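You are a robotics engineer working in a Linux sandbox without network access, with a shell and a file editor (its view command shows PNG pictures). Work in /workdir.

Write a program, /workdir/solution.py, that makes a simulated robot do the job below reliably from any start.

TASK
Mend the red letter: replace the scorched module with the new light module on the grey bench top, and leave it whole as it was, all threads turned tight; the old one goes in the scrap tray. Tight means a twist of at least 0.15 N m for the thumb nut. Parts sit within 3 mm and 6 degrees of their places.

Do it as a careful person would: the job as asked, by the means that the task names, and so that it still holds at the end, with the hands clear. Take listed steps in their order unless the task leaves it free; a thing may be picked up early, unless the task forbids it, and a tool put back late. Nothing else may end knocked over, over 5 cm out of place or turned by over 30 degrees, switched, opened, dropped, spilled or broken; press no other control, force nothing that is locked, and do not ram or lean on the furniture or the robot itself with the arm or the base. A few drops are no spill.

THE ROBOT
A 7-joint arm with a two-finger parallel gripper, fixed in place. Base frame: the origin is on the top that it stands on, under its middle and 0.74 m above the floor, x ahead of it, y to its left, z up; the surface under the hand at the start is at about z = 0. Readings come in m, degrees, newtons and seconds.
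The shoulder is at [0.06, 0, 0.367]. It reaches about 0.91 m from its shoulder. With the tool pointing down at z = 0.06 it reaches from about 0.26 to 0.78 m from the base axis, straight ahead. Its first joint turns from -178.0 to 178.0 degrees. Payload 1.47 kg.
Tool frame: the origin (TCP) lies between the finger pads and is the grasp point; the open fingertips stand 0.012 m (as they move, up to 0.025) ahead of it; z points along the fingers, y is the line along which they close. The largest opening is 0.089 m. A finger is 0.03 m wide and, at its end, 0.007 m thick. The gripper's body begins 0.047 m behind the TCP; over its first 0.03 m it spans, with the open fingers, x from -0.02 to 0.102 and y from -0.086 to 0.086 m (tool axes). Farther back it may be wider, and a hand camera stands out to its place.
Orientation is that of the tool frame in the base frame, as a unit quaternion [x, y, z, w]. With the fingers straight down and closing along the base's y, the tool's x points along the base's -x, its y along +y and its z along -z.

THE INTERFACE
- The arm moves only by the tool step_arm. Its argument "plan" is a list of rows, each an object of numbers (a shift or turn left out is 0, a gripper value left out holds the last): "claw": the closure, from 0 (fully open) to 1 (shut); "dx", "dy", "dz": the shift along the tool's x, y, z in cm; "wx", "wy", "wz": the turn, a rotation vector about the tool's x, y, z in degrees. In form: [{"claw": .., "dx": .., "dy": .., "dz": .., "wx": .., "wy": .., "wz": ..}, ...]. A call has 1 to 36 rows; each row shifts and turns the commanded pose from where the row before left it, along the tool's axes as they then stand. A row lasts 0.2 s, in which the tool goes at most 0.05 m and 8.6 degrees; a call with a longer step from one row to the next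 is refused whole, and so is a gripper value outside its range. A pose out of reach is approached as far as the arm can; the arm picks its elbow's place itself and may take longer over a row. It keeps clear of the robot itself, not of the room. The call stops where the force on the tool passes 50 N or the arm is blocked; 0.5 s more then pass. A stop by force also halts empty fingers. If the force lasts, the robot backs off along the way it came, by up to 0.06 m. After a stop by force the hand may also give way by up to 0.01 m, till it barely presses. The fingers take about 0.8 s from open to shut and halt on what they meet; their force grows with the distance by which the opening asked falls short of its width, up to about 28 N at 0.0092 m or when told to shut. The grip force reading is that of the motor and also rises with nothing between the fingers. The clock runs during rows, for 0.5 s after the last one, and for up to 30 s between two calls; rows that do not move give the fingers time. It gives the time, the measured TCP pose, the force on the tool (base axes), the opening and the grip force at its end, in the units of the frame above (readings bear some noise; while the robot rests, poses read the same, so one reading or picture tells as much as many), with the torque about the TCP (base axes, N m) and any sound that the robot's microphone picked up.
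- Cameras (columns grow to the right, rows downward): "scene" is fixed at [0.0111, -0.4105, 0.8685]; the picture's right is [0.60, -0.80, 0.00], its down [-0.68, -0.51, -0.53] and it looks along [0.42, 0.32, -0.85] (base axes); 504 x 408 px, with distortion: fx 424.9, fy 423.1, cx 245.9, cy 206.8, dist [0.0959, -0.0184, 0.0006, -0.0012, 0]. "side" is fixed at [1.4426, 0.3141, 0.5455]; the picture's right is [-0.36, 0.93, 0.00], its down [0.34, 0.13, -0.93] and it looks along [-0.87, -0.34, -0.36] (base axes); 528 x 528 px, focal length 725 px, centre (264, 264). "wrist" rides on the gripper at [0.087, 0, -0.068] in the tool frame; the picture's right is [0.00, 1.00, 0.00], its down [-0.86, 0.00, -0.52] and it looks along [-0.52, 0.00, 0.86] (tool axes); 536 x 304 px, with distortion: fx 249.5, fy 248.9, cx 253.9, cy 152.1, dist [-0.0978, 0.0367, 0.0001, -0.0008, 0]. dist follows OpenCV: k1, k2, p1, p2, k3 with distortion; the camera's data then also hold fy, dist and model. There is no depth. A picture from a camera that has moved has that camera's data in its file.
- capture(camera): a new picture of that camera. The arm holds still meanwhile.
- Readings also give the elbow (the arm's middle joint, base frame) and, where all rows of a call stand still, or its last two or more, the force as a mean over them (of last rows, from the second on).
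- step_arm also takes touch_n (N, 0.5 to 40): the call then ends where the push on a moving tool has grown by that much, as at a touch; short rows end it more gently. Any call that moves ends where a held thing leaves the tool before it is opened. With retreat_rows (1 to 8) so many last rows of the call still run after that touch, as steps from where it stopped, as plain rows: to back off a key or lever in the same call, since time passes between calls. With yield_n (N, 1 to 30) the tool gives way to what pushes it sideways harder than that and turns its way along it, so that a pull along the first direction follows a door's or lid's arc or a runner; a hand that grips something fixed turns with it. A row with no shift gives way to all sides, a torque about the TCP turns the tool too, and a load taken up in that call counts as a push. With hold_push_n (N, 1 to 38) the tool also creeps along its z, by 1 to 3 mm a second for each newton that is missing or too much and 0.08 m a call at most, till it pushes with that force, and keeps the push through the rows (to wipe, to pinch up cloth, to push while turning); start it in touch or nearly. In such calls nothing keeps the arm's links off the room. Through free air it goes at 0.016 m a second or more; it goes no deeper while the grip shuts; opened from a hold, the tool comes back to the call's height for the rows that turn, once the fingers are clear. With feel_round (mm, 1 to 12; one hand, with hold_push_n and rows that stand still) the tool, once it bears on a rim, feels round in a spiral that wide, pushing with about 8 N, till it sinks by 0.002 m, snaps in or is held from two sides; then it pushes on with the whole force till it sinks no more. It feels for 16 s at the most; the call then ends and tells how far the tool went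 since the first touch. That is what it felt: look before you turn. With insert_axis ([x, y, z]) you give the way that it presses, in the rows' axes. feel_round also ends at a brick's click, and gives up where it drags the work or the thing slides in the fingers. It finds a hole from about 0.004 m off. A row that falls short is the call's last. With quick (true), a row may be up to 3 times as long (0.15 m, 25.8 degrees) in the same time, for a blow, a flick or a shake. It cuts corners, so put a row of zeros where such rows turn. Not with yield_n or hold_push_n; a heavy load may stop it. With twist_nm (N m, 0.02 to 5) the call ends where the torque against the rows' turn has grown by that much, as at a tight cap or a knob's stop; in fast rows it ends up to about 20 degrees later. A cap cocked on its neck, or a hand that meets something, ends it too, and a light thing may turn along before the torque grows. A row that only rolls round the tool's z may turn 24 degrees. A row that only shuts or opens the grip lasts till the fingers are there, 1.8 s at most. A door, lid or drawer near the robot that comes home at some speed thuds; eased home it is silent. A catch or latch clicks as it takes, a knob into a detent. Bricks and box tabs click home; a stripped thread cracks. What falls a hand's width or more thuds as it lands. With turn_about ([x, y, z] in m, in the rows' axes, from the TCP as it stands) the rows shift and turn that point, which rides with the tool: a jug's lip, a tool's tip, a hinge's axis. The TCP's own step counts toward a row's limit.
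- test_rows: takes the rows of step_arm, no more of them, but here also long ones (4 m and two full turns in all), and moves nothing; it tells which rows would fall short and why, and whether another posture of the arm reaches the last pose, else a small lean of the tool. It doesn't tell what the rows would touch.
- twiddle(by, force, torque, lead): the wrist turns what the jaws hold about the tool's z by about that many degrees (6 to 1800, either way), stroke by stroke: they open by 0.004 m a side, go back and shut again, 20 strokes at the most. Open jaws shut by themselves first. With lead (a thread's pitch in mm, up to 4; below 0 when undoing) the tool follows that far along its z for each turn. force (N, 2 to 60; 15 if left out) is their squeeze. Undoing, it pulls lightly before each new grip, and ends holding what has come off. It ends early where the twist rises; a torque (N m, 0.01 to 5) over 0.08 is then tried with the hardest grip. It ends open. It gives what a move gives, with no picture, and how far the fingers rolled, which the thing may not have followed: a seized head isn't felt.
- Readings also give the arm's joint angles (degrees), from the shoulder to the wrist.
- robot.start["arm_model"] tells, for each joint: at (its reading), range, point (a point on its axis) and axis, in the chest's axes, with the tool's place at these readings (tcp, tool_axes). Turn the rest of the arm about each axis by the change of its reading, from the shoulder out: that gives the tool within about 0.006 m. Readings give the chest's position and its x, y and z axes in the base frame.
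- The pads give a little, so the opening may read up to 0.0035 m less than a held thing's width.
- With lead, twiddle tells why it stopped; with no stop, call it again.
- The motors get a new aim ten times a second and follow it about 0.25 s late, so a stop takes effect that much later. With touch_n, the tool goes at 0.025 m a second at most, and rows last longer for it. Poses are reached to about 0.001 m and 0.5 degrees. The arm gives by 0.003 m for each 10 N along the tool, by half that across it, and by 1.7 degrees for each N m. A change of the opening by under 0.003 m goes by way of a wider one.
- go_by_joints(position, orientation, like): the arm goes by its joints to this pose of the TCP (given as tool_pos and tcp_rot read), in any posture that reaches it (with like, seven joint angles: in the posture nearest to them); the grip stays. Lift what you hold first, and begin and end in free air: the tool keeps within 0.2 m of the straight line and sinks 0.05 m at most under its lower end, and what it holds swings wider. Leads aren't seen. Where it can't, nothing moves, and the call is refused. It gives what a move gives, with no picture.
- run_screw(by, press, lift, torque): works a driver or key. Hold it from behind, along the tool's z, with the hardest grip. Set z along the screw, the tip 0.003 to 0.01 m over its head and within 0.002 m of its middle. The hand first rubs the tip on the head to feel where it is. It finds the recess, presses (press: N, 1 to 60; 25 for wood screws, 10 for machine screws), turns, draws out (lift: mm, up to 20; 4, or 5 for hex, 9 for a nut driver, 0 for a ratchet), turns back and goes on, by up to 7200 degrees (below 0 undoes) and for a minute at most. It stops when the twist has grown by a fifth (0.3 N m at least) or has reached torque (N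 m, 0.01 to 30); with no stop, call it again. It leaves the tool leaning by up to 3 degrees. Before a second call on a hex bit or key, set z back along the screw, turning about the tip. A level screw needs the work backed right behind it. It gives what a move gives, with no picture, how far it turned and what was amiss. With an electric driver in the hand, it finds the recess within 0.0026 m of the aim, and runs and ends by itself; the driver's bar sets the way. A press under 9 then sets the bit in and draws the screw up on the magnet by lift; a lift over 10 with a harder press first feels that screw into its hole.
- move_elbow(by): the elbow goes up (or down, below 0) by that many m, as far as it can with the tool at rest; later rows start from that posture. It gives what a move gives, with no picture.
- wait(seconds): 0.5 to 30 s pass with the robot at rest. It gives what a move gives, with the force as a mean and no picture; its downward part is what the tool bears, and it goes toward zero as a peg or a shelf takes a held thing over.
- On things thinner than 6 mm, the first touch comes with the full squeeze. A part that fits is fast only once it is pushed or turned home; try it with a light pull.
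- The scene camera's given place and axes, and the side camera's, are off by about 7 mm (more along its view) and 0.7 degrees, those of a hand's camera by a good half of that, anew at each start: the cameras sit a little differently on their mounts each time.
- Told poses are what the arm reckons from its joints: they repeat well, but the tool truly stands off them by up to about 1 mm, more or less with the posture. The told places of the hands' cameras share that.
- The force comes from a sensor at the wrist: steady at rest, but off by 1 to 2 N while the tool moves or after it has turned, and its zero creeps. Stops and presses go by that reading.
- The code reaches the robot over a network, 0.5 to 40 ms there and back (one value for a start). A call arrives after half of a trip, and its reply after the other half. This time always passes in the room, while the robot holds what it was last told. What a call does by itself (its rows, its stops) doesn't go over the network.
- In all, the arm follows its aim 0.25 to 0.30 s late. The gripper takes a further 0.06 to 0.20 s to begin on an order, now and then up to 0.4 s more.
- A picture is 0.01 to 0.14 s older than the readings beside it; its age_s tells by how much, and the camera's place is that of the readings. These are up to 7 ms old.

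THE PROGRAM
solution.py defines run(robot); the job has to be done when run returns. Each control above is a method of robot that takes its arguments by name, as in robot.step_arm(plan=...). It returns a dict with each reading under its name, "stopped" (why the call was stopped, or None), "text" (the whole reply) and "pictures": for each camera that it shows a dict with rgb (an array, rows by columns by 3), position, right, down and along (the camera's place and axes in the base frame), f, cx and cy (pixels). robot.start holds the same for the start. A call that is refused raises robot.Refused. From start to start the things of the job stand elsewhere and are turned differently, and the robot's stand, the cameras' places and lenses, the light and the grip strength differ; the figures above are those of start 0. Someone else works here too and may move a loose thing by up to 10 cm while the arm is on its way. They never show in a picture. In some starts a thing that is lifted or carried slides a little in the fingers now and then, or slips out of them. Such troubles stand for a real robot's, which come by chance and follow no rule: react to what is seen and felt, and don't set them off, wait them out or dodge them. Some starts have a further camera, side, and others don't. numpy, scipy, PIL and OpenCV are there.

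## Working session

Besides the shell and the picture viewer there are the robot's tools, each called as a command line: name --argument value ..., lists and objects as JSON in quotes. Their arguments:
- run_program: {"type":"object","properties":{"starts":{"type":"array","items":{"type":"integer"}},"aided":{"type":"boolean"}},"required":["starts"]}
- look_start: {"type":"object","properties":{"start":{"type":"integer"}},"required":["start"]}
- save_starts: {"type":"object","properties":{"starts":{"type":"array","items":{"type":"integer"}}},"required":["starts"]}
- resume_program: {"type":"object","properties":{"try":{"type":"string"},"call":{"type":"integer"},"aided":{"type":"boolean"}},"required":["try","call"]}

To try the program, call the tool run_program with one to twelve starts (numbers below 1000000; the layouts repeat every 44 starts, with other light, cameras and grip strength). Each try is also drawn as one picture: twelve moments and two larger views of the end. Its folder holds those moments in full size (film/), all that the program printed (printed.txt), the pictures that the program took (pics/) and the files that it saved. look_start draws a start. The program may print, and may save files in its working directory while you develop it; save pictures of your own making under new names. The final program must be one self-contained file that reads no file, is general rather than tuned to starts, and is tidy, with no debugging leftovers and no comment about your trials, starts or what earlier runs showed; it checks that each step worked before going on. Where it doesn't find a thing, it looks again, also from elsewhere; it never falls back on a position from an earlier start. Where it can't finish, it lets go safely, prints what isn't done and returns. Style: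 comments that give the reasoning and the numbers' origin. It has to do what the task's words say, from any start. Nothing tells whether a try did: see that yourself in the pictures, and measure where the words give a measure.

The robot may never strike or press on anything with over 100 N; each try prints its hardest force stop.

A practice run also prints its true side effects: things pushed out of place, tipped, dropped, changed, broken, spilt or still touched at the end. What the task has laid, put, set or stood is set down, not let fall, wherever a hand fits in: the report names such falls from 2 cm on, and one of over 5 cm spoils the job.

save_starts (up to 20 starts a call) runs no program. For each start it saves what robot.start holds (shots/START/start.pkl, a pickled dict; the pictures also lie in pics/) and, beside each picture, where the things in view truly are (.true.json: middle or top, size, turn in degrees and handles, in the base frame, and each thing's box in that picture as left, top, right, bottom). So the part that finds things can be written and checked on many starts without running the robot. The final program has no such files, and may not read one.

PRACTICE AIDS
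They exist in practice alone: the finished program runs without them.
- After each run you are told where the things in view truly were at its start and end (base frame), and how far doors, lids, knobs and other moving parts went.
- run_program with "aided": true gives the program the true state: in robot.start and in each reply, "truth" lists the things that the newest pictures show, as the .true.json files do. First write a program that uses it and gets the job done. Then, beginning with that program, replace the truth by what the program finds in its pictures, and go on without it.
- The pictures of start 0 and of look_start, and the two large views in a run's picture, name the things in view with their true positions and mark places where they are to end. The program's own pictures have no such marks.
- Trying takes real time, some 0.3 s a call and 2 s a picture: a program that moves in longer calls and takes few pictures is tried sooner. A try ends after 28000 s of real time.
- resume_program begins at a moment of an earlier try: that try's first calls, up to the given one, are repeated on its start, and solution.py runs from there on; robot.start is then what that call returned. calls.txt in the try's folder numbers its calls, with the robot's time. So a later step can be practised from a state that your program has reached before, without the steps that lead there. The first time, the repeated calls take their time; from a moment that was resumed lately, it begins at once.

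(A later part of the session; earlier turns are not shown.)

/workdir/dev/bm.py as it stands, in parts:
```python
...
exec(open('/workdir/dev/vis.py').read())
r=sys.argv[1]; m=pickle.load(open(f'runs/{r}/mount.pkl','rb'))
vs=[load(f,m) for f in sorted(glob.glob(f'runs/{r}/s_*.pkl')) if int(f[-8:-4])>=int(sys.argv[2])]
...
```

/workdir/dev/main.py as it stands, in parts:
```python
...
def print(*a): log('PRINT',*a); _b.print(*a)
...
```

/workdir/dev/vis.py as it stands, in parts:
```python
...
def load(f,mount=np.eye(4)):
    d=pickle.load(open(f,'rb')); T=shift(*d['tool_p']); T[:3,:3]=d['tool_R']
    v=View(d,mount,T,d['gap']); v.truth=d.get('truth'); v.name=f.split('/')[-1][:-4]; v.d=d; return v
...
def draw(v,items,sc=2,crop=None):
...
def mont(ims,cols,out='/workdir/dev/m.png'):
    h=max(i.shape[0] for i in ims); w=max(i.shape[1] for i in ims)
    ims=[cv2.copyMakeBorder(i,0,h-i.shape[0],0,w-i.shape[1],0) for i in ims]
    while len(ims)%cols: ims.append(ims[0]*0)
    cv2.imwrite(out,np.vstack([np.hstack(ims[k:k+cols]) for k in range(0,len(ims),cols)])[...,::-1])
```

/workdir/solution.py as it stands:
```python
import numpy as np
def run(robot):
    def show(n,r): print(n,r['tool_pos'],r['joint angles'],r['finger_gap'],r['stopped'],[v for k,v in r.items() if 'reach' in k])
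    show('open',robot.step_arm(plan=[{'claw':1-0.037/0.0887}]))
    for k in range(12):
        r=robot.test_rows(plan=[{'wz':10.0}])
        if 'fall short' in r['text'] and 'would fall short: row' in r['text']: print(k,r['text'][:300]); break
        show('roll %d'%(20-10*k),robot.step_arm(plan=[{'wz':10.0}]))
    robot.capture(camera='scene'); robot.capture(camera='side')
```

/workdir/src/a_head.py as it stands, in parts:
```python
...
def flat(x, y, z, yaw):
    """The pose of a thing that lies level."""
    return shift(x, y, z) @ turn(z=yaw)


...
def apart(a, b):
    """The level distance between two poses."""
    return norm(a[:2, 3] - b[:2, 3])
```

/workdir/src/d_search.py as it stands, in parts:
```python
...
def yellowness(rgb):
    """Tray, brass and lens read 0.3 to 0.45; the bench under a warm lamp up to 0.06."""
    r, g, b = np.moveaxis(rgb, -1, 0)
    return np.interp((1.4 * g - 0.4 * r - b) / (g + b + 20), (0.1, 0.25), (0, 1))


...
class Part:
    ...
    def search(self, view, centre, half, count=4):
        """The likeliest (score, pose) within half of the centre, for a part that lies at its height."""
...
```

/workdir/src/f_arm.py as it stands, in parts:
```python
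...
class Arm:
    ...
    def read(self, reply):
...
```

```bash
cd /workdir && cat src/i_job.py; cat dev/build.sh; cat dev/wrap.py dev/main.py; cat dev/ed.py
```

```text
# ---------------------------------------------------------------- the job

# The nut is bored out over its first 3 mm, so it rides on the stud's end at this height.
# From there it takes 6 turns of 1 mm pitch to reach the shell.
NUT_LEAD_IN, PITCH = 0.003, 0.001
NUT_FREE = STUD_TOP - NUT_LEAD_IN
THREAD = 360 * (NUT_FREE - SHELL_TOP) / PITCH
# 0.15 N m is asked, and the reading may be off by 0.03. A weak grip may slip before the first figure.
TWISTS = (0.24, 0.21, 0.18)
# Free places on the plaque, clear of the fingers that grip shell and plate.
NUT_RESTS = ((0.065, 0.085), (0.065, 0.025), (0.025, 0.060), (0.025, 0.100))
# The plate is parked across the crook of the shell, where the fingertips have room to pass it.
# Its centre of mass then lies 0.02 within its supports.
ACROSS_SHELL = flat(-0.0114, -0.0466, SHELL_HEIGHT, -165)
# The task allows 3 mm and 6 degrees; a little is kept back for the error of measuring.
SEAT_SHIFT, SEAT_TURN = 0.0026, 5
ATTEMPTS = 6


def roll_rows(angle, per_row=ROW_ROLL):
    count = max(1, int(np.ceil(abs(angle) / per_row)))
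    return [{"wz": float(angle / count)} for _ in range(count)]


class Job:
    def __init__(self, robot):
        self.scene = Scene()
        self.arm = Arm(robot, self.scene.room)
        self.eyes = Eyes(self.arm, self.scene)
        self.hand = Hand(self.arm, self.eyes, self.scene)
        self.letter, self.cradle = self.scene.letter, None

    def steps(self):
        scene = self.scene
        return [("find the letter", self.eyes.survey),
                ("take off the first thumb nut", partial(self.take_off_nut, scene.nuts[0])),
                ("take off the second thumb nut", partial(self.take_off_nut, scene.nuts[1])),
                ("take off the shell", self.take_off_shell),
                ("take off the reflector plate", self.take_off_plate),
                ("put the scorched module in the scrap tray", self.scrap_old_module),
                ("fit the new module", self.fit_new_module),
                ("put back the reflector plate", self.put_back_plate),
                ("put back the shell", self.put_back_shell),
                ("screw the first thumb nut tight", partial(self.put_back_nut, scene.nuts[0], STUDS[0])),
                ("screw the second thumb nut tight", partial(self.put_back_nut, scene.nuts[1], STUDS[1])),
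                ("check the finished letter", self.check_letter)]

    # ------------------------------------------------------------ moving a thing, whatever befalls it

    def transfer(self, thing, base, put):
        """Pick the thing up and call put, until that tells that it lies on the base as it should."""
        for _ in range(ATTEMPTS):
            try:
                if self.fetch(thing) and put():
                    return
                if self.hand.thing is thing:
                    # Either it or the base isn't where it is thought to be: begin afresh with an empty hand.
                    self.put_aside(thing)
                    self.eyes.find_again(base)
            except Lost:
                self.hand.forget()
                self.arm.move(drawn_back(self.arm.pose, TRAVEL_HEIGHT + 0.02))
                self.eyes.find_loose(thing)
        raise Trouble(f"the {thing.part.name} couldn't be brought to its place")

    def fetch(self, thing):
        """Get the thing into the hand, upright and in its proper grip; tells whether that worked."""
        for _ in range(ATTEMPTS):
            if thing.part is THUMB_NUT and self.on_stud(thing):
                if self.unscrew(thing):
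                    return True
                continue
            try:
                if tilt_of(thing.pose) < (2 if thing.part.small else 30):
                    if self.hand.pick(thing, GRIPS[thing.part], TOO_TIGHT / 2 if thing.part.small else TOO_TIGHT):
                        return True
                    continue
            except OutOfReach:
                pass
            if not thing.part.small:
                raise Trouble(f"the {thing.part.name} lies where it can't be gripped")
            scrap = thing.part is SCORCHED_MODULE
            if self.hand.pick(thing, leaning_grips(thing, not scrap)):
                if scrap:
                    return True
                self.put_aside(thing)
        return False

    def put_aside(self, thing):
        """Set the held thing on the bare bench, with room for the fingers beside it; tells whether it is upright."""
        for margin in (0.07, 0.03) if thing.part.small else (0.04, 0.022):
            if self.hand.set_down(None, self.places_aside(thing, margin)):
                return thing.upright
        raise Trouble(f"there is no free place for the {thing.part.name}")

    def places_aside(self, thing, margin):
        outline, yaws = thing.part.shape.points, range(-180, 180, 30)
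        if thing.part is RED_SHELL:
            outline = np.vstack([outline, apply(ACROSS_SHELL, PLATE.points)])
        if not thing.part.small:
            return self.scene.free_places(thing, outline, yaws, margin)
        # A small thing is set down as upright as the hand can lean; it topples the rest of the way.
        held = min((down(0, 0, 0, 0) @ turn(y=lean) @ thing.seat for lean in LEANS), key=tilt_of)
        places = [Place(spot.seat @ turn(z=yaw) @ self.resting(thing, held), spot.cost)
                  for spot in self.scene.free_places(thing, outline, [0], margin)[:6] for yaw in yaws]
        return [place for place in places
                if self.hand.fits_in(raised(self.hand.tool_for(place.seat), 0.003), thing, 0.05)]

    @staticmethod
    def resting(thing, pose):
        """The same attitude, with the thing's middle over the origin and its lowest corner on the ground."""
        return shift(*-apply(pose, thing.part.middle)[:2], -apply(pose, thing.part.corners)[:, 2].min()) @ pose

    def seat(self, thing, seats, above, mouth, spacing):
        """Put the held thing into one of its seats on the letter; tells whether it then sits right."""
        place = self.hand.bring(self.letter, [Place(seat) for seat in seats], above)
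        if place is None or not self.hand.insert(place.seat, mouth, 0.002, spacing):
            return False
        self.hand.release(self.letter, self.letter.pose @ place.seat)
        step, rotation = change(thing.seat, place.seat)
        return norm(step) < SEAT_SHIFT and norm(rotation) < SEAT_TURN

    # ------------------------------------------------------------ the thumb nuts

    def on_stud(self, nut):
        seat = inv(self.letter.pose) @ nut.pose
        return (tilt_of(seat) < 45 and seat[2, 3] > SHELL_TOP - 0.003
                and min(apart(seat, shift(*stud)) for stud in STUDS) < 0.004)

    def new_grip(self, angle, lower=0.0):
        """Let go of the nut, roll back by that angle and grip it again."""
        rows = roll_rows(angle)
        rows[0]["dz"] = float(100 * lower)
        self.arm.run_rows([opening(NUT_WIDTH + 0.008), *rows, opening(0)])
        if self.arm.gap < NUT_WIDTH - 0.005:
            raise Lost("the thumb nut fell off its stud")

    def unscrew(self, nut):
        """Turn a nut off its stud and hold it just above; tells whether it could be gripped.

        The first stroke is a half one: gripped anew across it, the nut is centred both ways.
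        """
        nut.pose = flat(*nut.pose[:3, 3], yaw_of(nut.pose))
        grip = self.hand.grasp(nut, UNDOING_GRIPS)
        if grip is None:
            return False
        angle, to_go = grip.sweep / 2, 360 * (NUT_FREE - nut.pose[2, 3]) / PITCH
        while to_go > -THREAD / 2:
            # The hand rises after the nut, never before it, so that it presses the loose plaque down.
            rise = PITCH * np.clip(to_go, 0, -angle) / 360
            self.arm.run_rows([*roll_rows(angle), {"dz": float(-100 * rise)}])
            nut.pose, to_go = raised(nut.pose, rise), to_go + angle
            if to_go < -120:
                # The letter weighs more than this pull.
                low = self.arm.pose
                if not self.arm.feel(raised(low, 0.006), 3, 0.001):
                    nut.pose = self.arm.pose @ inv(grip.pose)
                    self.hand.take_over(nut)
                    return True
                self.arm.move(low)
            self.new_grip(-angle)
            angle = grip.sweep
        raise Trouble("the thumb nut doesn't come off")

    def screw_down(self, sweep):
        """Turn the held nut down its stud; tells whether it went all the way."""
        angle, turned, early_stops = sweep / 2, 0, 0
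        slid = self.hand.thing.seat[2, 3] - GRIPS[THUMB_NUT][0].pose[2, 3]
        while turned < 2 * THREAD and early_stops < 2:
            sink, first = PITCH * np.clip(THREAD - turned, 0, angle) / 360, yaw_of(self.arm.pose)
            # A stop comes late, so the last turn is made slowly.
            rows = [{"dz": float(100 * sink)}, *roll_rows(angle, ROW_ROLL if turned < THREAD - 400 else 10)]
            stopped = self.arm.run_rows(rows, twist_nm=0.1)
            if stopped:
                angle = wrap(first - yaw_of(self.arm.pose) - 90) + 90
            self.new_grip(-angle, slid * (slid > 0.001))
            angle, turned, slid = sweep, turned + angle, 0
            if stopped and turned > THREAD - 540:
                return True
            # Stiff so early, it is cocked on the thread and must not be forced.
            early_stops = early_stops + 1 if stopped else 0
        return False

    def tighten(self, sweep):
        angle = min(sweep, 105)
        for twist in TWISTS:
            if self.arm.run_rows(roll_rows(angle, 3), twist_nm=twist):
                return
            self.new_grip(-angle)
        raise Trouble("the fingers slip on the thumb nut before it is tight")

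    def take_off_nut(self, nut):
        def put():
            rests = [flat(x, y, PLAQUE_TOP, yaw) for x, y in NUT_RESTS for yaw in range(0, 360, 45)]
            free = [Place(rest) for rest in rests if all(
                apart(self.letter.pose @ rest, other.pose) > 0.05 for other in self.scene.nuts if other is not nut)]
            return self.hand.set_down(self.letter, free) and nut.upright

        self.eyes.sight_letter()
        self.transfer(nut, self.letter, put)

    def put_back_nut(self, nut, stud):
        def put():
            place = self.hand.bring(self.letter, [Place(flat(*stud, NUT_FREE, roll), cost, sweep)
                                                  for roll, sweep, cost in strokes()], 0.025)
            if place is None or not self.hand.insert(place.seat, NUT_LEAD_IN, NUT_LEAD_IN / 2, 0.001):
                return False
            down_home = self.screw_down(place.sweep)
            if down_home:
                self.tighten(place.sweep)
            seat = shift(*stud, SHELL_TOP if down_home else NUT_FREE)
            self.hand.release(self.letter, self.letter.pose @ seat)
            return down_home and norm(change(nut.seat, seat)[0]) < SEAT_SHIFT

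        self.eyes.sight_letter()
        self.transfer(nut, self.letter, put)

    # ------------------------------------------------------------ shell, plate and modules

    def take_off_shell(self):
        self.eyes.take_overview()
        self.eyes.sight_letter()
        self.eyes.map_bench()
        self.transfer(self.scene.shell, None, partial(self.put_aside, self.scene.shell))

    def take_off_plate(self):
        plate, shell = self.scene.plate, self.scene.shell
        self.eyes.sight_letter()
        self.transfer(plate, shell, lambda: self.hand.set_down(shell, [Place(ACROSS_SHELL)]) and plate.upright)

    def find_scorched(self):
        view = self.eyes.sight_letter()
        top = lifted(np.vstack([oblong(0.03, 0.014), oblong(0.012, 0.014)]), MODULE_HEIGHT)
        shades = [np.median(view.colours(view.project(apply(module.pose, top)))) for module in self.scene.modules]
        if min(shades) > 0.6 * np.median(shades):
            raise Trouble("no module looks scorched")
        old = self.scene.modules[np.argmin(shades)]
        old.part, self.cradle = SCORCHED_MODULE, old.seat
        return old

    def scrap_old_module(self):
        def put():
            lying = self.resting(old, old.pose)
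            places = [Place(flat(0, 0, TRAY_FLOOR, yaw) @ lying) for yaw in range(0, 360, 30)]
            return self.hand.set_down(tray, places) and apart(old.pose, tray.pose) < (TRAY_WIDTH - MODULE_LENGTH) / 2

        tray = self.scene.tray
        self.eyes.find_on_bench(tray)
        old = self.find_scorched()
        self.transfer(old, tray, put)

    def fit_new_module(self):
        module, seats = self.scene.new_module, [self.cradle, self.cradle @ turn(z=180)]
        self.eyes.find_on_bench(module)
        self.transfer(module, self.letter, partial(self.seat, module, seats, 0.025, CRADLE_TOP - BOARD_TOP, 0.001))

    def put_back_plate(self):
        plate, mouth = self.scene.plate, STUD_TOP - PLATE_SEAT
        self.eyes.sight_letter()
        self.transfer(plate, self.letter, partial(self.seat, plate, [shift(z=PLATE_SEAT)], mouth + 0.008, mouth, 0.0015))

    def put_back_shell(self):
        # The studs meet the holes in its top when it is 0.014 over the plaque.
        shell, above = self.scene.shell, STUD_TOP - PLAQUE_TOP + 0.008
        self.eyes.sight_letter()
        self.transfer(shell, self.letter, partial(self.seat, shell, [shift(z=PLAQUE_TOP)], above, 0.014, 0.0015))

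    def check_letter(self):
        view, shell = self.eyes.sight_letter(), self.scene.shell
        if not self.eyes.confirm(view, shell) or apart(shell.pose, self.letter.pose) > 0.003:
            raise Trouble("the shell isn't seen in its place")
        tops = apply(self.letter.pose, lifted(STUDS, SHELL_TOP + NUT_HEIGHT))
        if any(yellowness(view.colours(view.project(top[None])))[0] < 0.3 for top in tops[view.shows(tops)]):
            raise Trouble("a thumb nut isn't seen on its stud")


def run(robot):
    job = Job(robot)
    steps = job.steps()
    for done, (_, step) in enumerate(steps):
        try:
            step()
        except (Trouble, robot.Refused) as trouble:
            print(f"Stopped, because {trouble}. Not done: {'; '.join(name for name, _ in steps[done:])}.")
            try:
                job.hand.let_go()
            except (Trouble, robot.Refused) as further:
                print(f"The hand couldn't be drawn back, because {further}.")
            return
    print("The letter is mended.")
#!/bin/bash
# build.sh [extra dev files]: dev build with logging;  build.sh final: tidy build
cd /workdir
if [ "$1" = final ]; then cat src/[a-z]_*.py > solution.py; else cat src/[a-z]_*.py "$@" dev/wrap.py dev/main.py > solution.py; fi
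python -c "import ast;ast.parse(open('solution.py').read())" && wc -l solution.py

# ================= dev only
import pickle, time as _time, builtins as _b, traceback as _tb
np.set_printoptions(precision=2, suppress=True, linewidth=200)
_T0=_time.time(); _LOG=open('log.txt','w')
def log(*a): _b.print('%.0f'%(_time.time()-_T0),*a,file=_LOG,flush=True)
def ps(T): return 'None' if T is None else '(%.1f %.1f %.1f y%.1f t%.1f)'%(*(T[:3,3]*1000),yaw_of(T),min(tilt_of(T),180-tilt_of(T)))
class Spy:
    def __init__(s,r): s.r=r; s.start=r.start; s.Refused=r.Refused; s.n=0; s.truth=r.start.get('truth'); s.last=r.start
    def __getattr__(s,name):
        def call(**kw):
            try: o=getattr(s.r,name)(**kw)
            except s.Refused as e: log('REFUSED',name,str(e)[:300]); raise
            s.n+=1
            if o.get('truth'): s.truth=o['truth']
            if name=='capture':
                d=dict(o['pictures'][kw['camera']]); d.update(truth=o.get('truth'),tool_p=s.last['tool_pos'],tool_R=Rotation.from_quat(s.last['tcp_rot']).as_matrix(),gap=s.last['finger_gap'],cam=kw['camera'])
                pickle.dump(d,open('s_%04d.pkl'%s.n,'wb')); log('#%d cap'%s.n,kw['camera']); return o
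            a={k:v for k,v in kw.items() if k not in('plan','orientation','position','like')}
            if 'plan' in kw: a['n']=len(kw['plan'])
            x={k:v for k,v in o.items() if v and k not in ('text','truth','pictures','chest position','chest axes','elbow','joint angles','tcp_rot',"joints allow a turn about the tool's z of",'clock','tool_pos','ft_force','mean force','wrist_torque','finger_gap','finger_force') and not k.startswith('stopped in')}
            if 'tool_pos' in o and name!='test_rows':
                s.last=o; T=shift(*o['tool_pos']); T[:3,:3]=Rotation.from_quat(o['tcp_rot']).as_matrix()
                log('#%d'%s.n,name[:4],' '.join('%s=%s'%kv for kv in a.items()),'t%.0f'%o['clock'],ps(T),'F',o.get('mean force',o['ft_force']),'T',o['wrist_torque'],'g%.1f/%.0f'%(o['finger_gap']*1e3,o['finger_force']),'q',[int(round(q)) for q in o['joint angles']],str(x).replace('the commanded pose now lies on the row','')[:110] if x else '')
            else: log('#%d'%s.n,name,a,str(x)[:400])
            return o
        return call
    def true(s,name):
        return [flat(t['centre'][0],t['centre'][1],t['foot_top_z'][0],t['yaw']) for t in s.truth if t['name']==name and 'centre' in t]
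    def tr(s,*names):
        for t in s.truth or []:
            if 'centre' in t and any(n in t['name'] for n in names): log('   T',t['name'],t['centre'],t['yaw'],t['tilt'],t['foot_top_z'])
_fit=fit; _Q=0
def fit(views,shape,guess,*a,**k):
    p,q=_fit(views,shape,guess,*a,**k); _Q or log('   fit',[n for n,v in globals().items() if v is shape],ps(guess),'->',ps(p),'%.2f'%q); return p,q
def _trace(cls,name,fmt=None):
    f=getattr(cls,name)
    def g(self,*a,**k):
        if fmt is None: log('>>',name,*[x.part.name+ps(x.pose if x.seat is not None else None) if hasattr(x,'part') else x.name for x in a if hasattr(x,'part') or hasattr(x,'name')])
        t=_time.time(); r=f(self,*a,**k)
        if fmt is not None: log('  ',name,fmt(self,a,r),'%.1fs'%(_time.time()-t))
        return r
    setattr(cls,name,g)
_trace(Arm,'plan_rows',lambda s,a,r:'n%d cost %.2f worst %.2f opt %s'%(len(a[0]),*r[:3]))
_trace(Arm,'plan_joints',lambda s,a,r:'cost %.2f worst %.2f opt %d h %.2f %s'%(*r[:3],a[2][0,0],np.round(r[4])))
_trace(Part,'search',lambda s,a,r:s.name+' '+' '.join('%.2f%s'%(x,ps(p)) for x,p in r[:3]))
_cal=calibrate
def calibrate(*a):
    m,p=_cal(*a); log('   mount',m[:3,3]*1e3,change(np.eye(4),m)[1],*map(ps,p)); pickle.dump(m,open('mount.pkl','wb')); return m,p
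for _c in (Job,Hand,Eyes):
    for _n in [n for n,v in vars(_c).items() if type(v).__name__=='function' and not n.startswith('_') and n not in ('on_stud','height_over','look_down','fits_in','tool_for','steps','new_grip','confirm','still_there','places_aside','check_hold','back_off','forget','take_over','places_round')]: _trace(_c,_n)
_run=run
def print(*a): log('PRINT',*a); _b.print(*a)
_blobs=blobs
def blobs(v,m,*a):
    r=_blobs(v,m,*a); log('   blobs',m.__name__,*[np.round(x*1e3) for x in r[:6]]); return r
_fp=fallen_pose
def fallen_pose(v,part,point,solids):
    global _Q; _Q=1; r=_fp(v,part,point,solids); _Q=0; log('   fallen',part.name,np.round(point*1e3),ps(r[0]),'tilt %.0f share %.2f'%(tilt_of(r[0]),r[1])); return r
_fl=Eyes.find_loose
def _fl2(s,thing):
    pickle.dump(([([n for n,v in globals().items() if v is sh][0],p) for sh,p in s.scene.solids(thing)],thing.part.name,thing.pose),open('loose_%04d.pkl'%s.arm.robot.n,'wb'))
    _fl(s,thing); log('   FOUND',thing.part.name,ps(thing.pose),'tilt %.0f'%tilt_of(thing.pose),'mid',apply(thing.pose,thing.part.middle)*1e3); s.arm.robot.tr(thing.part.name.replace('red ',''))
Eyes.find_loose=_fl2
_ch=Hand.check_hold
def _ch2(s):
    global _Q; _Q=1; a=s.thing.seat
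    try: v=_ch(s)
    finally: _Q=0
    r=s.arm.robot; t=[x for x in r.true(s.thing.part.name.replace('red ','letter ')) if apart(x,s.thing.pose)<0.02] if r.truth else []
    log('   held',s.thing.part.name,'moved',*[np.round(x*k,1) for x,k in zip(change(a,s.thing.seat),(1e3,1))],'share %.2f'%_fit([v],s.thing.part.shape,s.thing.pose,FIXED,2)[1],ps(s.thing.pose),'true',*map(ps,t)); return v
Hand.check_hold=_ch2
_cf=Eyes.confirm
def _cf2(s,v,t):
    global _Q; _Q=1; a=t.pose; r=_cf(s,v,t); _Q=0
    log('   confirm',t.part.name,ps(a),'->',ps(t.pose),'share %.2f'%_fit([v],t.part.shape,t.pose,LEVEL if not r else FIXED,6 if not r else 2,s.scene.solids(t))[1],'' if r else 'UNSEEN'); return r
Eyes.confirm=_cf2
def run(robot):
    try: _run(globals().get('Spy2',Spy)(robot))
    except Exception: log(_tb.format_exc()); _b.print(_tb.format_exc()[-300:])
    log('END')
def sub(f,a,b):
    f='/workdir/'+f; s=open(f).read(); assert s.count(a)==1,(f,a,s.count(a)); open(f,'w').write(s.replace(a,b))
def between(f,a,b,new):
    f='/workdir/'+f; s=open(f).read(); i=s.index(a); j=s.index(b,i) if b else len(s); open(f,'w').write(s[:i]+new+s[j:])
```

```bash
cd /workdir && cat dev/vis.py; cat dev/lg.sh dev/lq.sh; dev/lq.sh 016_start5 45; cat dev/q6.py
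```

```text
import pickle,glob,json,sys,time
PIXEL_ORIGIN=0.5
for f in sorted(glob.glob('/workdir/src/[a-y]_*.py')): exec(compile(open(f).read(),f,'exec'))
np.set_printoptions(precision=2,suppress=True,linewidth=170)
def load(f,mount=np.eye(4)):
    d=pickle.load(open(f,'rb')); T=shift(*d['tool_p']); T[:3,:3]=d['tool_R']
    v=View(d,mount,T,d['gap']); v.truth=d.get('truth'); v.name=f.split('/')[-1][:-4]; v.d=d; return v
def tp(v,name,k=0):
    t=[t for t in v.truth if t['name']==name and 'centre' in t][k]
    return flat(t['centre'][0],t['centre'][1],t['foot_top_z'][0],t['yaw'])
def ps(T): return '(%.1f %.1f %.1f yaw %.2f tilt %.2f)'%(*(T[:3,3]*1000),yaw_of(T),tilt_of(T))
def draw(v,items,sc=2,crop=None):
    im=cv2.resize(v.rgb.astype(np.uint8),None,fx=sc,fy=sc,interpolation=cv2.INTER_CUBIC); allp=[]
    for it in items:
        pts,sl,m=v.match(it[0],it[1],2,it[2] if len(it)>2 else ())
        if not len(pts): continue
        for p,e in zip((v.project(pts)+.5)*sc-.5,m):
            cv2.circle(im,(int(round(p[0])),int(round(p[1]))),1,(0,255,0) if abs(e)<0.8 else (0,120,255),-1); allp.append(p)
    if crop and allp:
        c=np.mean(allp,0); im=cv2.getRectSubPix(im,(crop,crop),(float(int(c[0]))+.5,float(int(c[1]))+.5))
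    cv2.putText(im,getattr(v,'name',''),(3,12),0,0.45,(255,255,0),1)
    return im
def mont(ims,cols,out='/workdir/dev/m.png'):
    h=max(i.shape[0] for i in ims); w=max(i.shape[1] for i in ims)
    ims=[cv2.copyMakeBorder(i,0,h-i.shape[0],0,w-i.shape[1],0) for i in ims]
    while len(ims)%cols: ims.append(ims[0]*0)
    cv2.imwrite(out,np.vstack([np.hstack(ims[k:k+cols]) for k in range(0,len(ims),cols)])[...,::-1])
#!/bin/bash
# lg.sh run from to : compact log
sed -e "s/{'stopped': .stopped in row \([0-9]*\): the force on the tool changed.*/STOP\1/" -e "s/{'stopped': .stopped in row \([0-9]*\): the \(torque\|twist\).*/TWIST\1/" -e 's/ q \[[^]]*\]//' -e 's/, /,/g' -e 's/^[0-9]* //' runs/$1/log.txt | grep -v "cap wrist\|^  File\|^      *[~^]" | awk -v a="$2" -v b="$3" '/^#[0-9]+/{n=substr($1,2)+0} n>=a && n<=b' | cut -c1-${4:-170}
#!/bin/bash
# lq.sh run n : last n lines, with joints, without forces
sed -e "s/{'stopped': .stopped in row \([0-9]*\): the force on the tool changed.*/STOP\1/" -e 's/ F \[[^]]*\] T \[[^]]*\]//' -e 's/, /,/g' -e 's/^[0-9]* //' -e 's/  */ /g' -e 's/; the commanded.*//' runs/$1/log.txt | grep -v "cap wrist\|^ File\|^ *[~^]\|PRINT\|^END\|^ fit\|^ search" | awk -v a="${3:-0}" -v b="${4:-9999}" '/^#[0-9]+/{n=substr($1,2)+0} n>=a && n<=b' | tail -n $2 | cut -c1-230
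#595 step n=7 t985 (136.9 -184.0 199.9 y164.3 t0.1) g88.8/0 q [-157,46,115,158,130,-58,14] 
 plan_rows n12 cost 0.76 worst 0.49 opt 0 0.1s
#597 step n=15 t988 (158.8 -220.7 200.0 y-106.1 t0.3) g88.8/0 q [-141,67,106,152,115,-77,-63] 
 plan_rows n12 cost 4.30 worst 2.03 opt 4 0.1s
 plan_joints cost 1.88 worst 0.47 opt 0 h 0.17 [-81. -46. 26. 167. 22. 59. -58.] 0.7s
#599 step n=5 t991 (158.7 -220.3 240.1 y-106.1 t0.1) g88.8/0 q [-144,64,113,149,122,-78,-67] 
#600 go_b t993 (249.9 -295.8 142.5 y-76.9 t20.5) g88.8/0 q [-122,24,83,155,90,-30,-64] 
#601 go_b t994 (270.8 -291.0 160.6 y-38.3 t17.5) g88.8/0 q [-98,-9,51,161,54,12,-60] 
#602 go_b t996 (195.2 -200.4 240.1 y-15.7 t0.2) g88.8/0 q [-78,-46,23,167,19,58,-56] 
#603 step n=6 t998 (195.9 -199.9 200.2 y-15.7 t0.0) g88.8/0 q [-77,-39,25,171,21,48,-55] 
 plan_rows n12 cost 14.04 worst 8.98 opt 10 0.1s
 plan_joints cost 1.93 worst 0.01 opt 0 h 0.17 [ 34. 48. -123. 138. -140. -77. -5.] 0.8s
#605 step n=4 t1000 (195.9 -199.9 200.2 y-15.7 t0.0) g88.8/0 q [-77,-39,25,171,21,48,-55] 
#606 go_b t1002 (252.9 -317.2 212.5 y0.4 t18.5) g88.8/0 q [-48,-17,-12,162,-19,17,-43] 
#607 go_b t1003 (301.8 -360.2 189.0 y25.0 t31.3) g88.8/0 q [-23,4,-48,155,-57,-14,-32] 
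#608 go_b t1005 (288.0 -301.3 196.9 y56.1 t25.6) g88.8/0 q [6,24,-86,146,-101,-44,-17] 
#609 go_b t1006 (198.0 -196.1 319.5 y73.9 t0.2) g88.8/0 q [34,48,-124,138,-140,-77,-5] 
#610 step n=11 t1009 (174.3 -162.8 201.2 y74.2 t0.3) g88.8/0 q [36,45,-115,158,-131,-57,-14] 
 blobs yellowness [ 257. -344. 64.]
>> look_round
 plan_rows n12 cost 0.06 worst 0.00 opt 0 0.1s
#612 step n=8 t1012 (270.6 -296.1 104.7 y75.0 t0.0) g88.8/0 q [-5,53,-68,126,-113,-54,-10] 
 plan_rows n12 cost 0.79 worst 0.49 opt 0 0.1s
#614 step n=15 t1015 (305.4 -356.2 105.0 y-15.2 t0.0) g88.8/0 q [-9,71,-75,108,-104,-70,83] 
 plan_rows n12 cost 1.44 worst 0.96 opt 0 0.2s
#616 step n=36 t1023 (244.4 -392.0 104.9 y-105.6 t0.1) g88.8/0 q [-46,42,-28,101,-153,-44,-162] 
#617 step n=1 t1024 (244.3 -391.8 104.7 y-105.6 t0.1) g88.8/0 q [-46,42,-28,101,-153,-44,-162] 
 plan_rows n12 cost 0.44 worst 0.29 opt 0 0.1s
#619 step n=15 t1028 (208.4 -331.2 105.0 y165.1 t0.3) g88.8/0 q [-27,39,-52,123,-132,-41,-97] 
 fallen thumb nut [ 257. -344. 64.] (252.7 -353.9 67.5 y148.0 t82.9) tilt 83 share 0.26
>> poses_of_small thumb nut(256.7 -347.8 50.0 y-179.6 t0.0)
>> look_round
 plan_rows n12 cost 0.16 worst 0.00 opt 0 0.1s
#621 step n=18 t1033 (97.0 -325.8 199.8 y47.6 t0.0) g88.8/0 q [-18,49,-90,131,-123,-64,-10] 
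 plan_rows n12 cost 0.27 worst 0.12 opt 0 0.1s
#623 step n=15 t1036 (99.2 -368.2 199.1 y-42.1 t0.3) g88.8/0 q [-25,63,-90,122,-113,-76,77] 
 plan_rows n12 cost 0.35 worst 0.00 opt 0 0.2s
#625 step n=36 t1044 (56.4 -369.4 199.6 y-132.2 t0.3) g88.8/0 q [-63,22,-35,116,-163,-47,-155] 
#626 step n=1 t1045 (56.3 -369.4 199.6 y-132.2 t0.3) g88.8/0 q [-63,22,-35,116,-163,-47,-155] 
 plan_rows n12 cost 0.13 worst 0.00 opt 0 0.1s
#628 step n=15 t1049 (54.4 -328.3 199.7 y137.9 t0.3) g88.8/0 q [-40,20,-61,126,-155,-46,-75] 
 blobs yellowness
>> let_go
#630 step n=1 t1050 (54.4 -328.3 199.7 y137.9 t0.3) g88.8/0 q [-40,20,-61,126,-155,-46,-75] 
#631 step n=5 t1052 (54.7 -328.1 239.4 y137.9 t0.4) g88.8/0 q [-34,16,-66,123,-161,-51,-69] 
# offline dry run of the whole job over layouts, with a kinematic fake robot and true places
exec(open('/workdir/dev/vis.py').read())
sys.path.insert(0,'dev'); from rect import truth
V='-v' in sys.argv
class Fake:
    class Refused(Exception): pass
    def __init__(s,start):
        s.start=start; s.b=Body(start); s.q=np.array([start['joint angles']]); s.T=s.b.tools(s.b.frames(s.q))[0]; s.gap=FULL_GAP; s.w=0; s.sw=0; s.rows=0; s.width=0.02
    def reply(s,stop=None): return {'tool_pos':s.T[:3,3],'tcp_rot':Rotation.from_matrix(s.T[:3,:3]).as_quat(),'joint angles':s.q[0],'finger_gap':s.gap,'stopped':stop,'text':''}
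    def step_arm(s,plan,touch_n=None,twist_nm=None):
        path=[]
        if touch_n and touch_n<4 and abs(plan[0]['dz'])<0.25 and plan[0]['dz']>0: plan=plan[:4]
        for r in plan:
            if 'claw' in r: s.gap=max(s.width*(r['claw']==1),(1-r['claw'])*FULL_GAP)
            T0=s.T; s.T=s.T@shift(*[r.get(k,0)/100 for k in('dx','dy','dz')])@turn(*[r.get(k,0) for k in('wx','wy','wz')]); path+=line(T0,s.T,0.05,4 if 'dx' not in r else 9)
        w=0
        for T in path:
            s.q,e=s.b.follow(s.q,T[None]); w=max(w,100*(e[0]>0.002)+s.b.strain(s.q,np.vstack([hand_balls(s.gap),s.j.arm.load]),s.room)[0])
        s.w=max(s.w,w); s.rows+=len(plan)+2; V and len(plan)>3 and ('-r' in sys.argv or 'dx' in plan[0]) and print('   ',ps(s.T),np.round(s.q[0]),'%.1f'%w)
        return s.reply('twist' if twist_nm and abs(plan[-1]['wz'])<=10 else None)
    def go_by_joints(s,position,orientation,like):
        s.q=np.array([like]); s.T=s.b.tools(s.b.frames(s.q))[0]; s.sw+=1; V and print('    J',np.round(like)); return s.reply()
if V:
    _pr,_pj=Arm.plan_rows,Arm.plan_joints
    def pr(s,*a):
        r=_pr(s,*a); print('      rows n%d cost %.1f strain %.1f'%(len(a[0]),r.cost,r.strain)); return r
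    def pj(s,*a):
        r=_pj(s,*a); print('      joints h%.2f cost %.1f strain %.1f'%(a[2][0,0],r.cost,r.strain),np.round(r.posture)); pickle.dump((s.pose,s.joints,a),open('/tmp/pj.pkl','wb')); return r
    Arm.plan_rows,Arm.plan_joints=pr,pj
import inspect,textwrap
exec(textwrap.dedent(inspect.getsource(Body.strain)).replace('def strain','def parts').replace('np.max([crowding(spare','(lambda x,_:(np.array(x)[:,0],(itself-radii).argmin(1),(room(middles)-radii).argmin(1)))([crowding(spare'))
_go=Arm.go
def go(s,options,*a):
    try: return _go(s,options,*a)
    except OutOfReach:
        if V and len(options)<5:
            hand=np.vstack([hand_balls(s.gap),s.load])
            def show(n,path):
                q=s.joints[None]; r=[]
                for T in path: q,e=s.body.follow(q,T[None]); r.append((parts(s.body,q,hand,s.room),T,q))
                p,T,q=max(r,key=lambda x:x[0][0].max()); print('        ',n,ps(T),np.round(q[0]),'spare/weak/self/room/elbow',*p)
            for poses,_ in options:
                end=drawn_back(poses[0],TRAVEL_HEIGHT)
                for c in crossings(s.pose,end,s.joints[6]): show('cross',c+line(end,poses[0],0.02)+through(poses,0.02,15))
            show('leave',way_out(s.pose,0.32))
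        raise
Arm.go=go
def dry(i):
    r=Fake(pickle.load(open(f'shots/{i}/start.pkl','rb'))); T=truth(i); j=r.j=Job(r); j.arm.read(r.reply()); e=j.eyes; sc=j.scene; out=[]
    P=lambda n:flat(*T[n]['centre'][:2],0,T[n]['yaw']); L=P('letter shell'); M=P('light module'); TR=P('scrap tray') if 'scrap tray' in T else L@flat(-0.25,-0.1+0.04*(i%5),0,20)
    leaf=apply(inv(L),T['leaflet']['centre']) if 'leaflet' in T else (0,0.25,0)
    class B(Bench):
        def __init__(s):
            s.points=level_grid(L[:3,3],s.HALF,s.CELL,0); p=apply(inv(L),s.points); x,y=p[...,0],p[...,1]
            tall=((y>leaf[1]-0.1)&(abs(x-leaf[0])<0.23))|(y>0.38)|(x>0.6)|(y<-0.39)
            s.elbow_room=s.depth(~tall&(STAND.distance(shift(z=-STAND_LOW),s.points)>0)&(TRAY.distance(TR,s.points)>0.01)&(MODULE.distance(M,s.points)>0.01)&(PLAQUE.distance(L,s.points)>0.005))
            tall&=STAND.distance(shift(z=-STAND_LOW),s.points)>0.06
            s.inside_tall=s.depth(tall)-s.depth(~tall)
    bench=B(); W=Walls(L); r.room=lambda p:np.minimum(bench.distance(p),W.distance(p))
    j.arm.look=lambda *a:None; e.confirm=lambda *a:True; j.hand.check_hold=lambda:None; j.hand.height_over=lambda p:0
    def mapb(): sc.bench=bench
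    e.map_bench=mapb
    def survey():
        j.arm.move(at_least(j.arm.pose,SURVEY_HEIGHT)); r.w=0; e.look_down(L[:3,3],SURVEY_HEIGHT); sc.letter.pose,sc.walls=L,W; e.take_overview(); mapb()
        for z,ss in ((0.19, ((120, 0.07), (40, -0.08), (-40, 0.08), (-120, -0.07))),(0.12, ((-100, 0), (0, 0), (100, 0)))):
            for s in ss: e.look_down(L[:3,3],z,*s)
    e.survey=survey; e.sight_letter=lambda:e.look_down(L[:3,3],0.17)
    def fob(t): t.seat=TR if t is sc.tray else M; e.look_down(t.seat[:3,3],0.15)
    e.find_on_bench=fob
    def fs():
        e.sight_letter(); o=sc.modules[int(sys.argv[1])]; o.part,j.cradle=SCORCHED_MODULE,o.seat; return o
    j.find_scorched=fs; j.check_letter=e.sight_letter
    ot=j.arm.open_to
    def open_to(g):
        if g==0: r.width=r.gap-LEEWAY
        ot(g)
    j.arm.open_to=open_to
    g0=j.hand.grasp; note=[]
    def grasp(t,*a):
        g=g0(t,*a); 
        if abs(g.sweep) not in (0,180) or g.cost: note.append('c%.1f'%g.cost)
        return g
    j.hand.grasp=grasp
    for k,(n,f) in enumerate(j.steps()):
        V and print(n); t=time.time()
        try: f()
        except Trouble as x: out.append('FAIL %s: %s'%(n,x)); break
        out.append('%.0f%s%s'%(r.w,'J'*r.sw,''.join(note))); r.w=r.sw=0; note.clear()
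    return out,r.rows*0.2
for i in [int(a) for a in sys.argv[2:] if a[0]!='-']:
    t=time.time(); o,s=dry(i); print('%2d'%i,' '.join('%-5s'%x for x in o),'sim %.0f cpu %.0fs'%(s,time.time()-t),flush=True)
```

```bash
cd /workdir && dev/lg.sh 016_start5 524 545 | grep -v "plan_"; ls runs/016_start5/*.pkl | tail -40 | tr '\n' ' '; cat > /tmp/a.py <<'E'
exec(open('/workdir/dev/vis.py').read())
R='runs/016_start5/'; m=pickle.load(open(R+'mount.pkl','rb'))
fs=[f for f in sorted(glob.glob(R+'s_*.pkl')) if 530<=int(f[-8:-4])<=545]
vs=[load(f,m) for f in fs]
ims=[draw(v,[],1) for v in vs[:5]]+[np.uint8(np.repeat(255*yellowness(v.smooth)[...,None],3,-1)) for v in vs[:4]]
mont(ims,3)
E
python /tmp/a.py
```

```text
#524 step twist_nm=0.1 n=9 t850 (255.7 -347.5 78.8 y-59.8 t0.5) F [0.6,-0.3,0.8] T [0.09,-0.02,-0.02] g22.8/28 
#525 step n=10 t854 (255.5 -347.7 78.5 y120.1 t0.5) F [0.1,-0.6,0.8] T [0.06,0.04,0.02] g22.8/28 
#526 step twist_nm=0.1 n=19 t858 (255.7 -347.8 78.0 y-59.6 t0.5) F [0.9,-0.2,0.5] T [0.02,0.06,-0.03] g22.8/28 
#527 step n=10 t862 (255.5 -347.6 78.0 y120.3 t0.1) F [0.0,0.5,-0.2] T [-0.04,-0.01,0.01] g22.8/27 
#528 step twist_nm=0.1 n=19 t865 (256.5 -347.9 77.8 y9.5 t0.3) F [0.7,-0.5,0.7] T [0.14,0.02,-0.19] g22.0/28 TWIST13
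#529 step n=7 t868 (256.4 -348.3 77.8 y120.7 t0.3) F [-1.8,-1.1,0.2] T [0.04,-0.08,0.03] g22.8/28 
>> tighten
#530 step twist_nm=0.24 n=35 t872 (256.2 -347.8 77.5 y88.1 t0.2) F [0.4,-0.6,0.2] T [0.06,0.04,-0.16] g22.4/28 TWIST12
>> release letter(207.3 -265.4 -0.0 y-179.6 t0.0)
#531 step n=1 t873 (256.3 -347.8 77.5 y88.2 t0.2) F [0.08,-0.42,0.21] T [0.03,0.01,-0.02] g36.4/0 
#532 step n=5 t874 (256.1 -348.4 117.1 y88.2 t0.2) F [0.05,-0.33,0.33] T [0.07,0.03,-0.02] g36.8/0 
   confirm letter (207.3 -265.4 -0.0 y-179.6 t0.0) -> (208.2 -265.8 -0.0 y-179.6 t0.0) share 1.00 
   confirm thumb nut (256.7 -347.8 50.0 y-179.6 t0.0) -> (256.7 -347.8 50.0 y-179.6 t0.0) share 0.44 UNSEEN
>> find_loose thumb nut(256.7 -347.8 50.0 y-179.6 t0.0)
#534 step n=1 t876 (256.1 -348.5 117.0 y88.2 t0.2) F [0.21,-0.34,0.25] T [0.05,0.03,-0.02] g88.8/0 
>> poses_of_small thumb nut(256.7 -347.8 50.0 y-179.6 t0.0)
>> look_round
#535 step n=6 t878 (264.7 -319.0 200.2 y74.6 t0.1) F [0.07,-0.08,0.8] T [0.12,0.03,-0.02] g88.8/0 
#537 step n=15 t882 (256.8 -347.6 200.1 y-15.5 t0.1) F [0.14,-0.75,0.62] T [0.13,0.02,-0.04] g88.8/0 
#539 step n=15 t885 (248.7 -376.4 200.4 y-105.6 t0.1) F [-0.26,-0.15,0.21] T [0.04,0.0,-0.01] g88.8/0 
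#541 step n=18 t890 (234.3 -329.0 200.6 y139.4 t0.3) F [-0.37,0.99,-0.39] T [-0.13,-0.08,0.08] g88.8/0 
   blobs yellowness [ 403. -200.   84.]
>> look_round
#543 step n=10 t892 (353.1 -211.8 104.9 y-165.3 t0.4) F [0.04,0.45,-0.12] T [-0.07,-0.03,0.04] g88.8/0 
#545 step n=15 t896 (415.6 -248.9 104.0 y-75.2 t0.2) F [0.14,-0.42,0.43] T [0.08,0.0,-0.02] g88.8/0 
runs/016_start5/s_0536.pkl runs/016_start5/s_0538.pkl runs/016_start5/s_0540.pkl runs/016_start5/s_0542.pkl runs/016_start5/s_0544.pkl runs/016_start5/s_0546.pkl runs/016_start5/s_0548.pkl runs/016_start5/s_0550.pkl runs/016_start5/s_0552.pkl runs/016_start5/s_0554.pkl runs/016_start5/s_0556.pkl runs/016_start5/s_0558.pkl runs/016_start5/s_0560.pkl runs/016_start5/s_0562.pkl runs/016_start5/s_0564.pkl runs/016_start5/s_0566.pkl runs/016_start5/s_0568.pkl runs/016_start5/s_0570.pkl runs/016_start5/s_0572.pkl runs/016_start5/s_0574.pkl runs/016_start5/s_0576.pkl runs/016_start5/s_0578.pkl runs/016_start5/s_0580.pkl runs/016_start5/s_0582.pkl runs/016_start5/s_0584.pkl runs/016_start5/s_0586.pkl runs/016_start5/s_0588.pkl runs/016_start5/s_0590.pkl runs/016_start5/s_0596.pkl runs/016_start5/s_0598.pkl runs/016_start5/s_0604.pkl runs/016_start5/s_0611.pkl runs/016_start5/s_0613.pkl runs/016_start5/s_0615.pkl runs/016_start5/s_0618.pkl runs/016_start5/s_0620.pkl runs/016_start5/s_0622.pkl runs/016_start5/s_0624.pkl runs/016_start5/s_0627.pkl runs/016_start5/s_0629.pkl 
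```

View /workdir/dev/m.png

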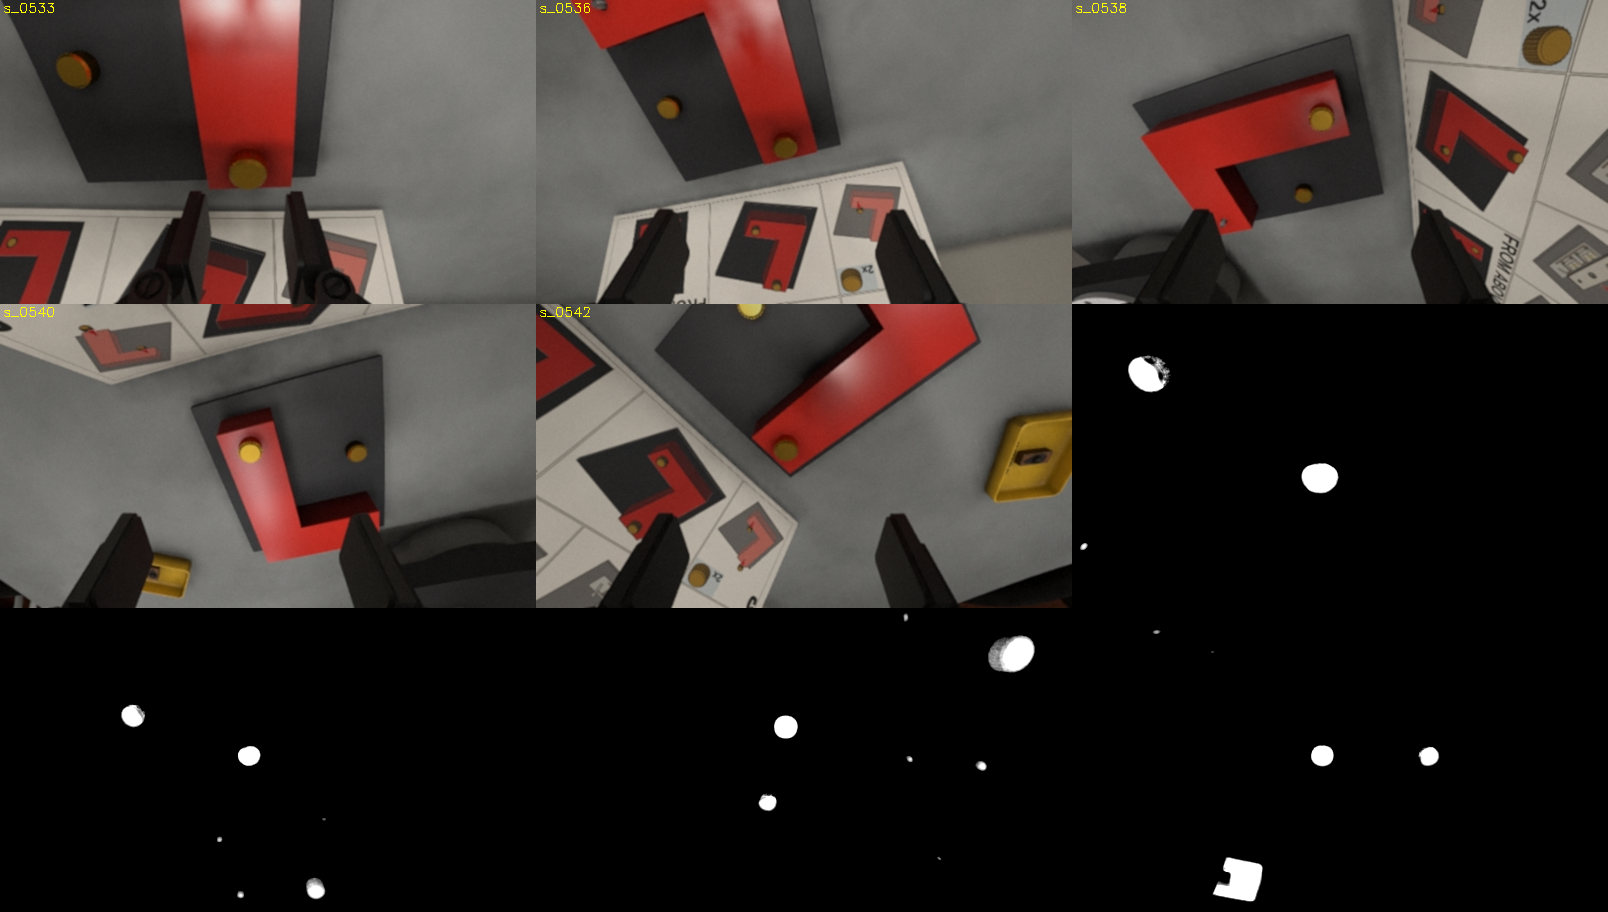

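```bash
cd /workdir && grep -h "UNSEEN" runs/016_*/log.txt | cut -c1-150; grep -h "confirm" runs/01[56]_*/log.txt | awk '{n=$3" "$4; sub(/ \(.*/,"",n); for(i=1;i<=NF;i++) if($i=="share") s=$(i+1); b=int(s*10); h[n" "b]++} END{for(k in h) print k,h[k]}' | sort; grep -n "UNSEEN" -B3 runs/016_start45/log.txt | cut -c1-150 | head -20
```

```text
512    confirm reflector plate (305.5 -266.2 24.0 y179.8 t0.0) -> (305.5 -266.2 24.0 y179.8 t0.0) share 0.46 UNSEEN
679    confirm light module (46.8 -325.6 0.1 y-21.6 t0.2) -> (46.8 -325.6 0.1 y-21.6 t0.2) share 0.21 UNSEEN
569    confirm scrap tray (633.5 -113.9 -0.0 y6.1 t0.0) -> (633.5 -113.9 -0.0 y6.1 t0.0) share 0.54 UNSEEN
733    confirm red shell (255.3 -163.3 10.0 y180.0 t0.0) -> (255.3 -163.3 10.0 y180.0 t0.0) share 0.55 UNSEEN
1290    confirm thumb nut (256.7 -347.8 50.0 y-179.6 t0.0) -> (256.7 -347.8 50.0 y-179.6 t0.0) share 0.44 UNSEEN
730    confirm light module (42.6 -154.1 -0.0 y1.8 t0.0) -> (42.6 -154.1 -0.0 y1.8 t0.0) share 0.43 UNSEEN
letter 10 65
letter 5 1
letter 6 6
letter 7 21
letter 8 66
letter 9 79
light module 10 17
light module 2 1
light module 4 1
light module 6 3
light module 7 6
light module 8 9
light module 9 7
red shell 10 25
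red shell 5 1
red shell 6 5
red shell 7 6
red shell 8 7
red shell 9 45
reflector plate 10 14
reflector plate 4 1
reflector plate 7 4
reflector plate 8 10
reflector plate 9 38
scorched module 10 10
scorched module 6 2
scorched module 7 2
scorched module 8 11
scorched module 9 10
scrap tray 5 1
scrap tray 6 5
scrap tray 7 7
scrap tray 8 9
scrap tray 9 1
thumb nut 10 11
thumb nut 4 1
thumb nut 6 1
thumb nut 7 6
thumb nut 8 38
thumb nut 9 35
362-567 #191 step n=31 t386 (634.5 -113.9 65.1 y-113.7 t0.3) F [-0.23, -0.18, -0.09] T [0.03, -0.09, 0.01] g17.9/28 q [143, -50, -150, 97, -34, 42, 12
363-569 #192 cap wrist
364-569    held scorched module moved [0. 0. 0.] [0. 0. 0.] share 0.60 (633.8 -114.2 34.7 y65.9 t0.1) true (634.0 -114.0 35.0 y66.0 t0.0)
365:569    confirm scrap tray (633.5 -113.9 -0.0 y6.1 t0.0) -> (633.5 -113.9 -0.0 y6.1 t0.0) share 0.54 UNSEEN
```

```bash
cd /workdir && cat > dev/corp.py <<'E'
# corpus of confirm calls from logs
exec(open('/workdir/dev/vis.py').read())
import re
PARTS={p.name:p for p in (LETTER,RED_SHELL,REFLECTOR,LIGHT_MODULE,SCORCHED_MODULE,THUMB_NUT,SCRAP_TRAY)}
def pp(s):
    x,y,z,yaw,t=[float(a) for a in re.findall(r'-?[\d.]+',s)]; return flat(x/1e3,y/1e3,z/1e3,yaw)
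def cases(pat='runs/01[456]_*'):
    for R in sorted(glob.glob(pat)):
        try: m=pickle.load(open(R+'/mount.pkl','rb'))
        except Exception: continue
        n=None; L=None
        for l in open(R+'/log.txt'):
            a=re.search(r'#(\d+) cap wrist',l)
            if a: n=int(a[1])
            a=re.search(r"fit \['PLAQUE'\] \(.*?\) -> (\(.*?\))",l)
            if a: L=pp(a[1])
            a=re.search(r'confirm ([a-z ]+) (\(.*?\)) -> (\(.*?\)) share ([\d.]+)',l)
            if a:
                if a[1]=='letter': L=pp(a[3])
                yield dict(R=R,n=n,m=m,part=PARTS[a[1]],guess=pp(a[2]),res=pp(a[3]),share=float(a[4]),L=L)
def view(c):
    v=load('%s/s_%04d.pkl'%(c['R'],c['n']),c['m']); v.name=c['R'][5:].replace('_start','/')+' #%d'%c['n']; return v
def solids(c,v):
    out=[] if c['part'] is LETTER else [(PLAQUE,c['L'])]; me=None
    for t in v.truth or []:
        n={'letter shell':'red shell'}.get(t['name'],t['name'])
        if n in PARTS and 'centre' in t:
            T=flat(t['centre'][0],t['centre'][1],t['foot_top_z'][0],t['yaw'])
            if PARTS[n] is c['part'] and apart(T,c['guess'])<0.015: me=T
            else: out.append((PARTS[n].shape,T))
    return out,me
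E
cat > /tmp/a.py <<'E'
exec(open('/workdir/dev/corp.py').read())
C=[c for c in cases() if c['share']<0.7]; print(len(C))
ims=[]
for c in C[-30:]:
    v=view(c); s,me=solids(c,v)
    p,q=fit([v],c['part'].shape,c['res'],LEVEL,4,s)
    v.name+=' %s %.2f'%(c['part'].name[:8],q)
    ims.append(cv2.resize(draw(v,[(c['part'].shape,p,s)],1),(400,227)) if not c['part'].small else draw(v,[(c['part'].shape,p,s)],2,227))
mont(ims,5)
print(set(t['name'] for t in v.truth))
E
python /tmp/a.py
```

```text
29
{'reflector plate', 'scrap tray', 'letter plaque', 'leaflet', 'light module', 'scorched module', 'letter shell', 'thumb nut'}
```

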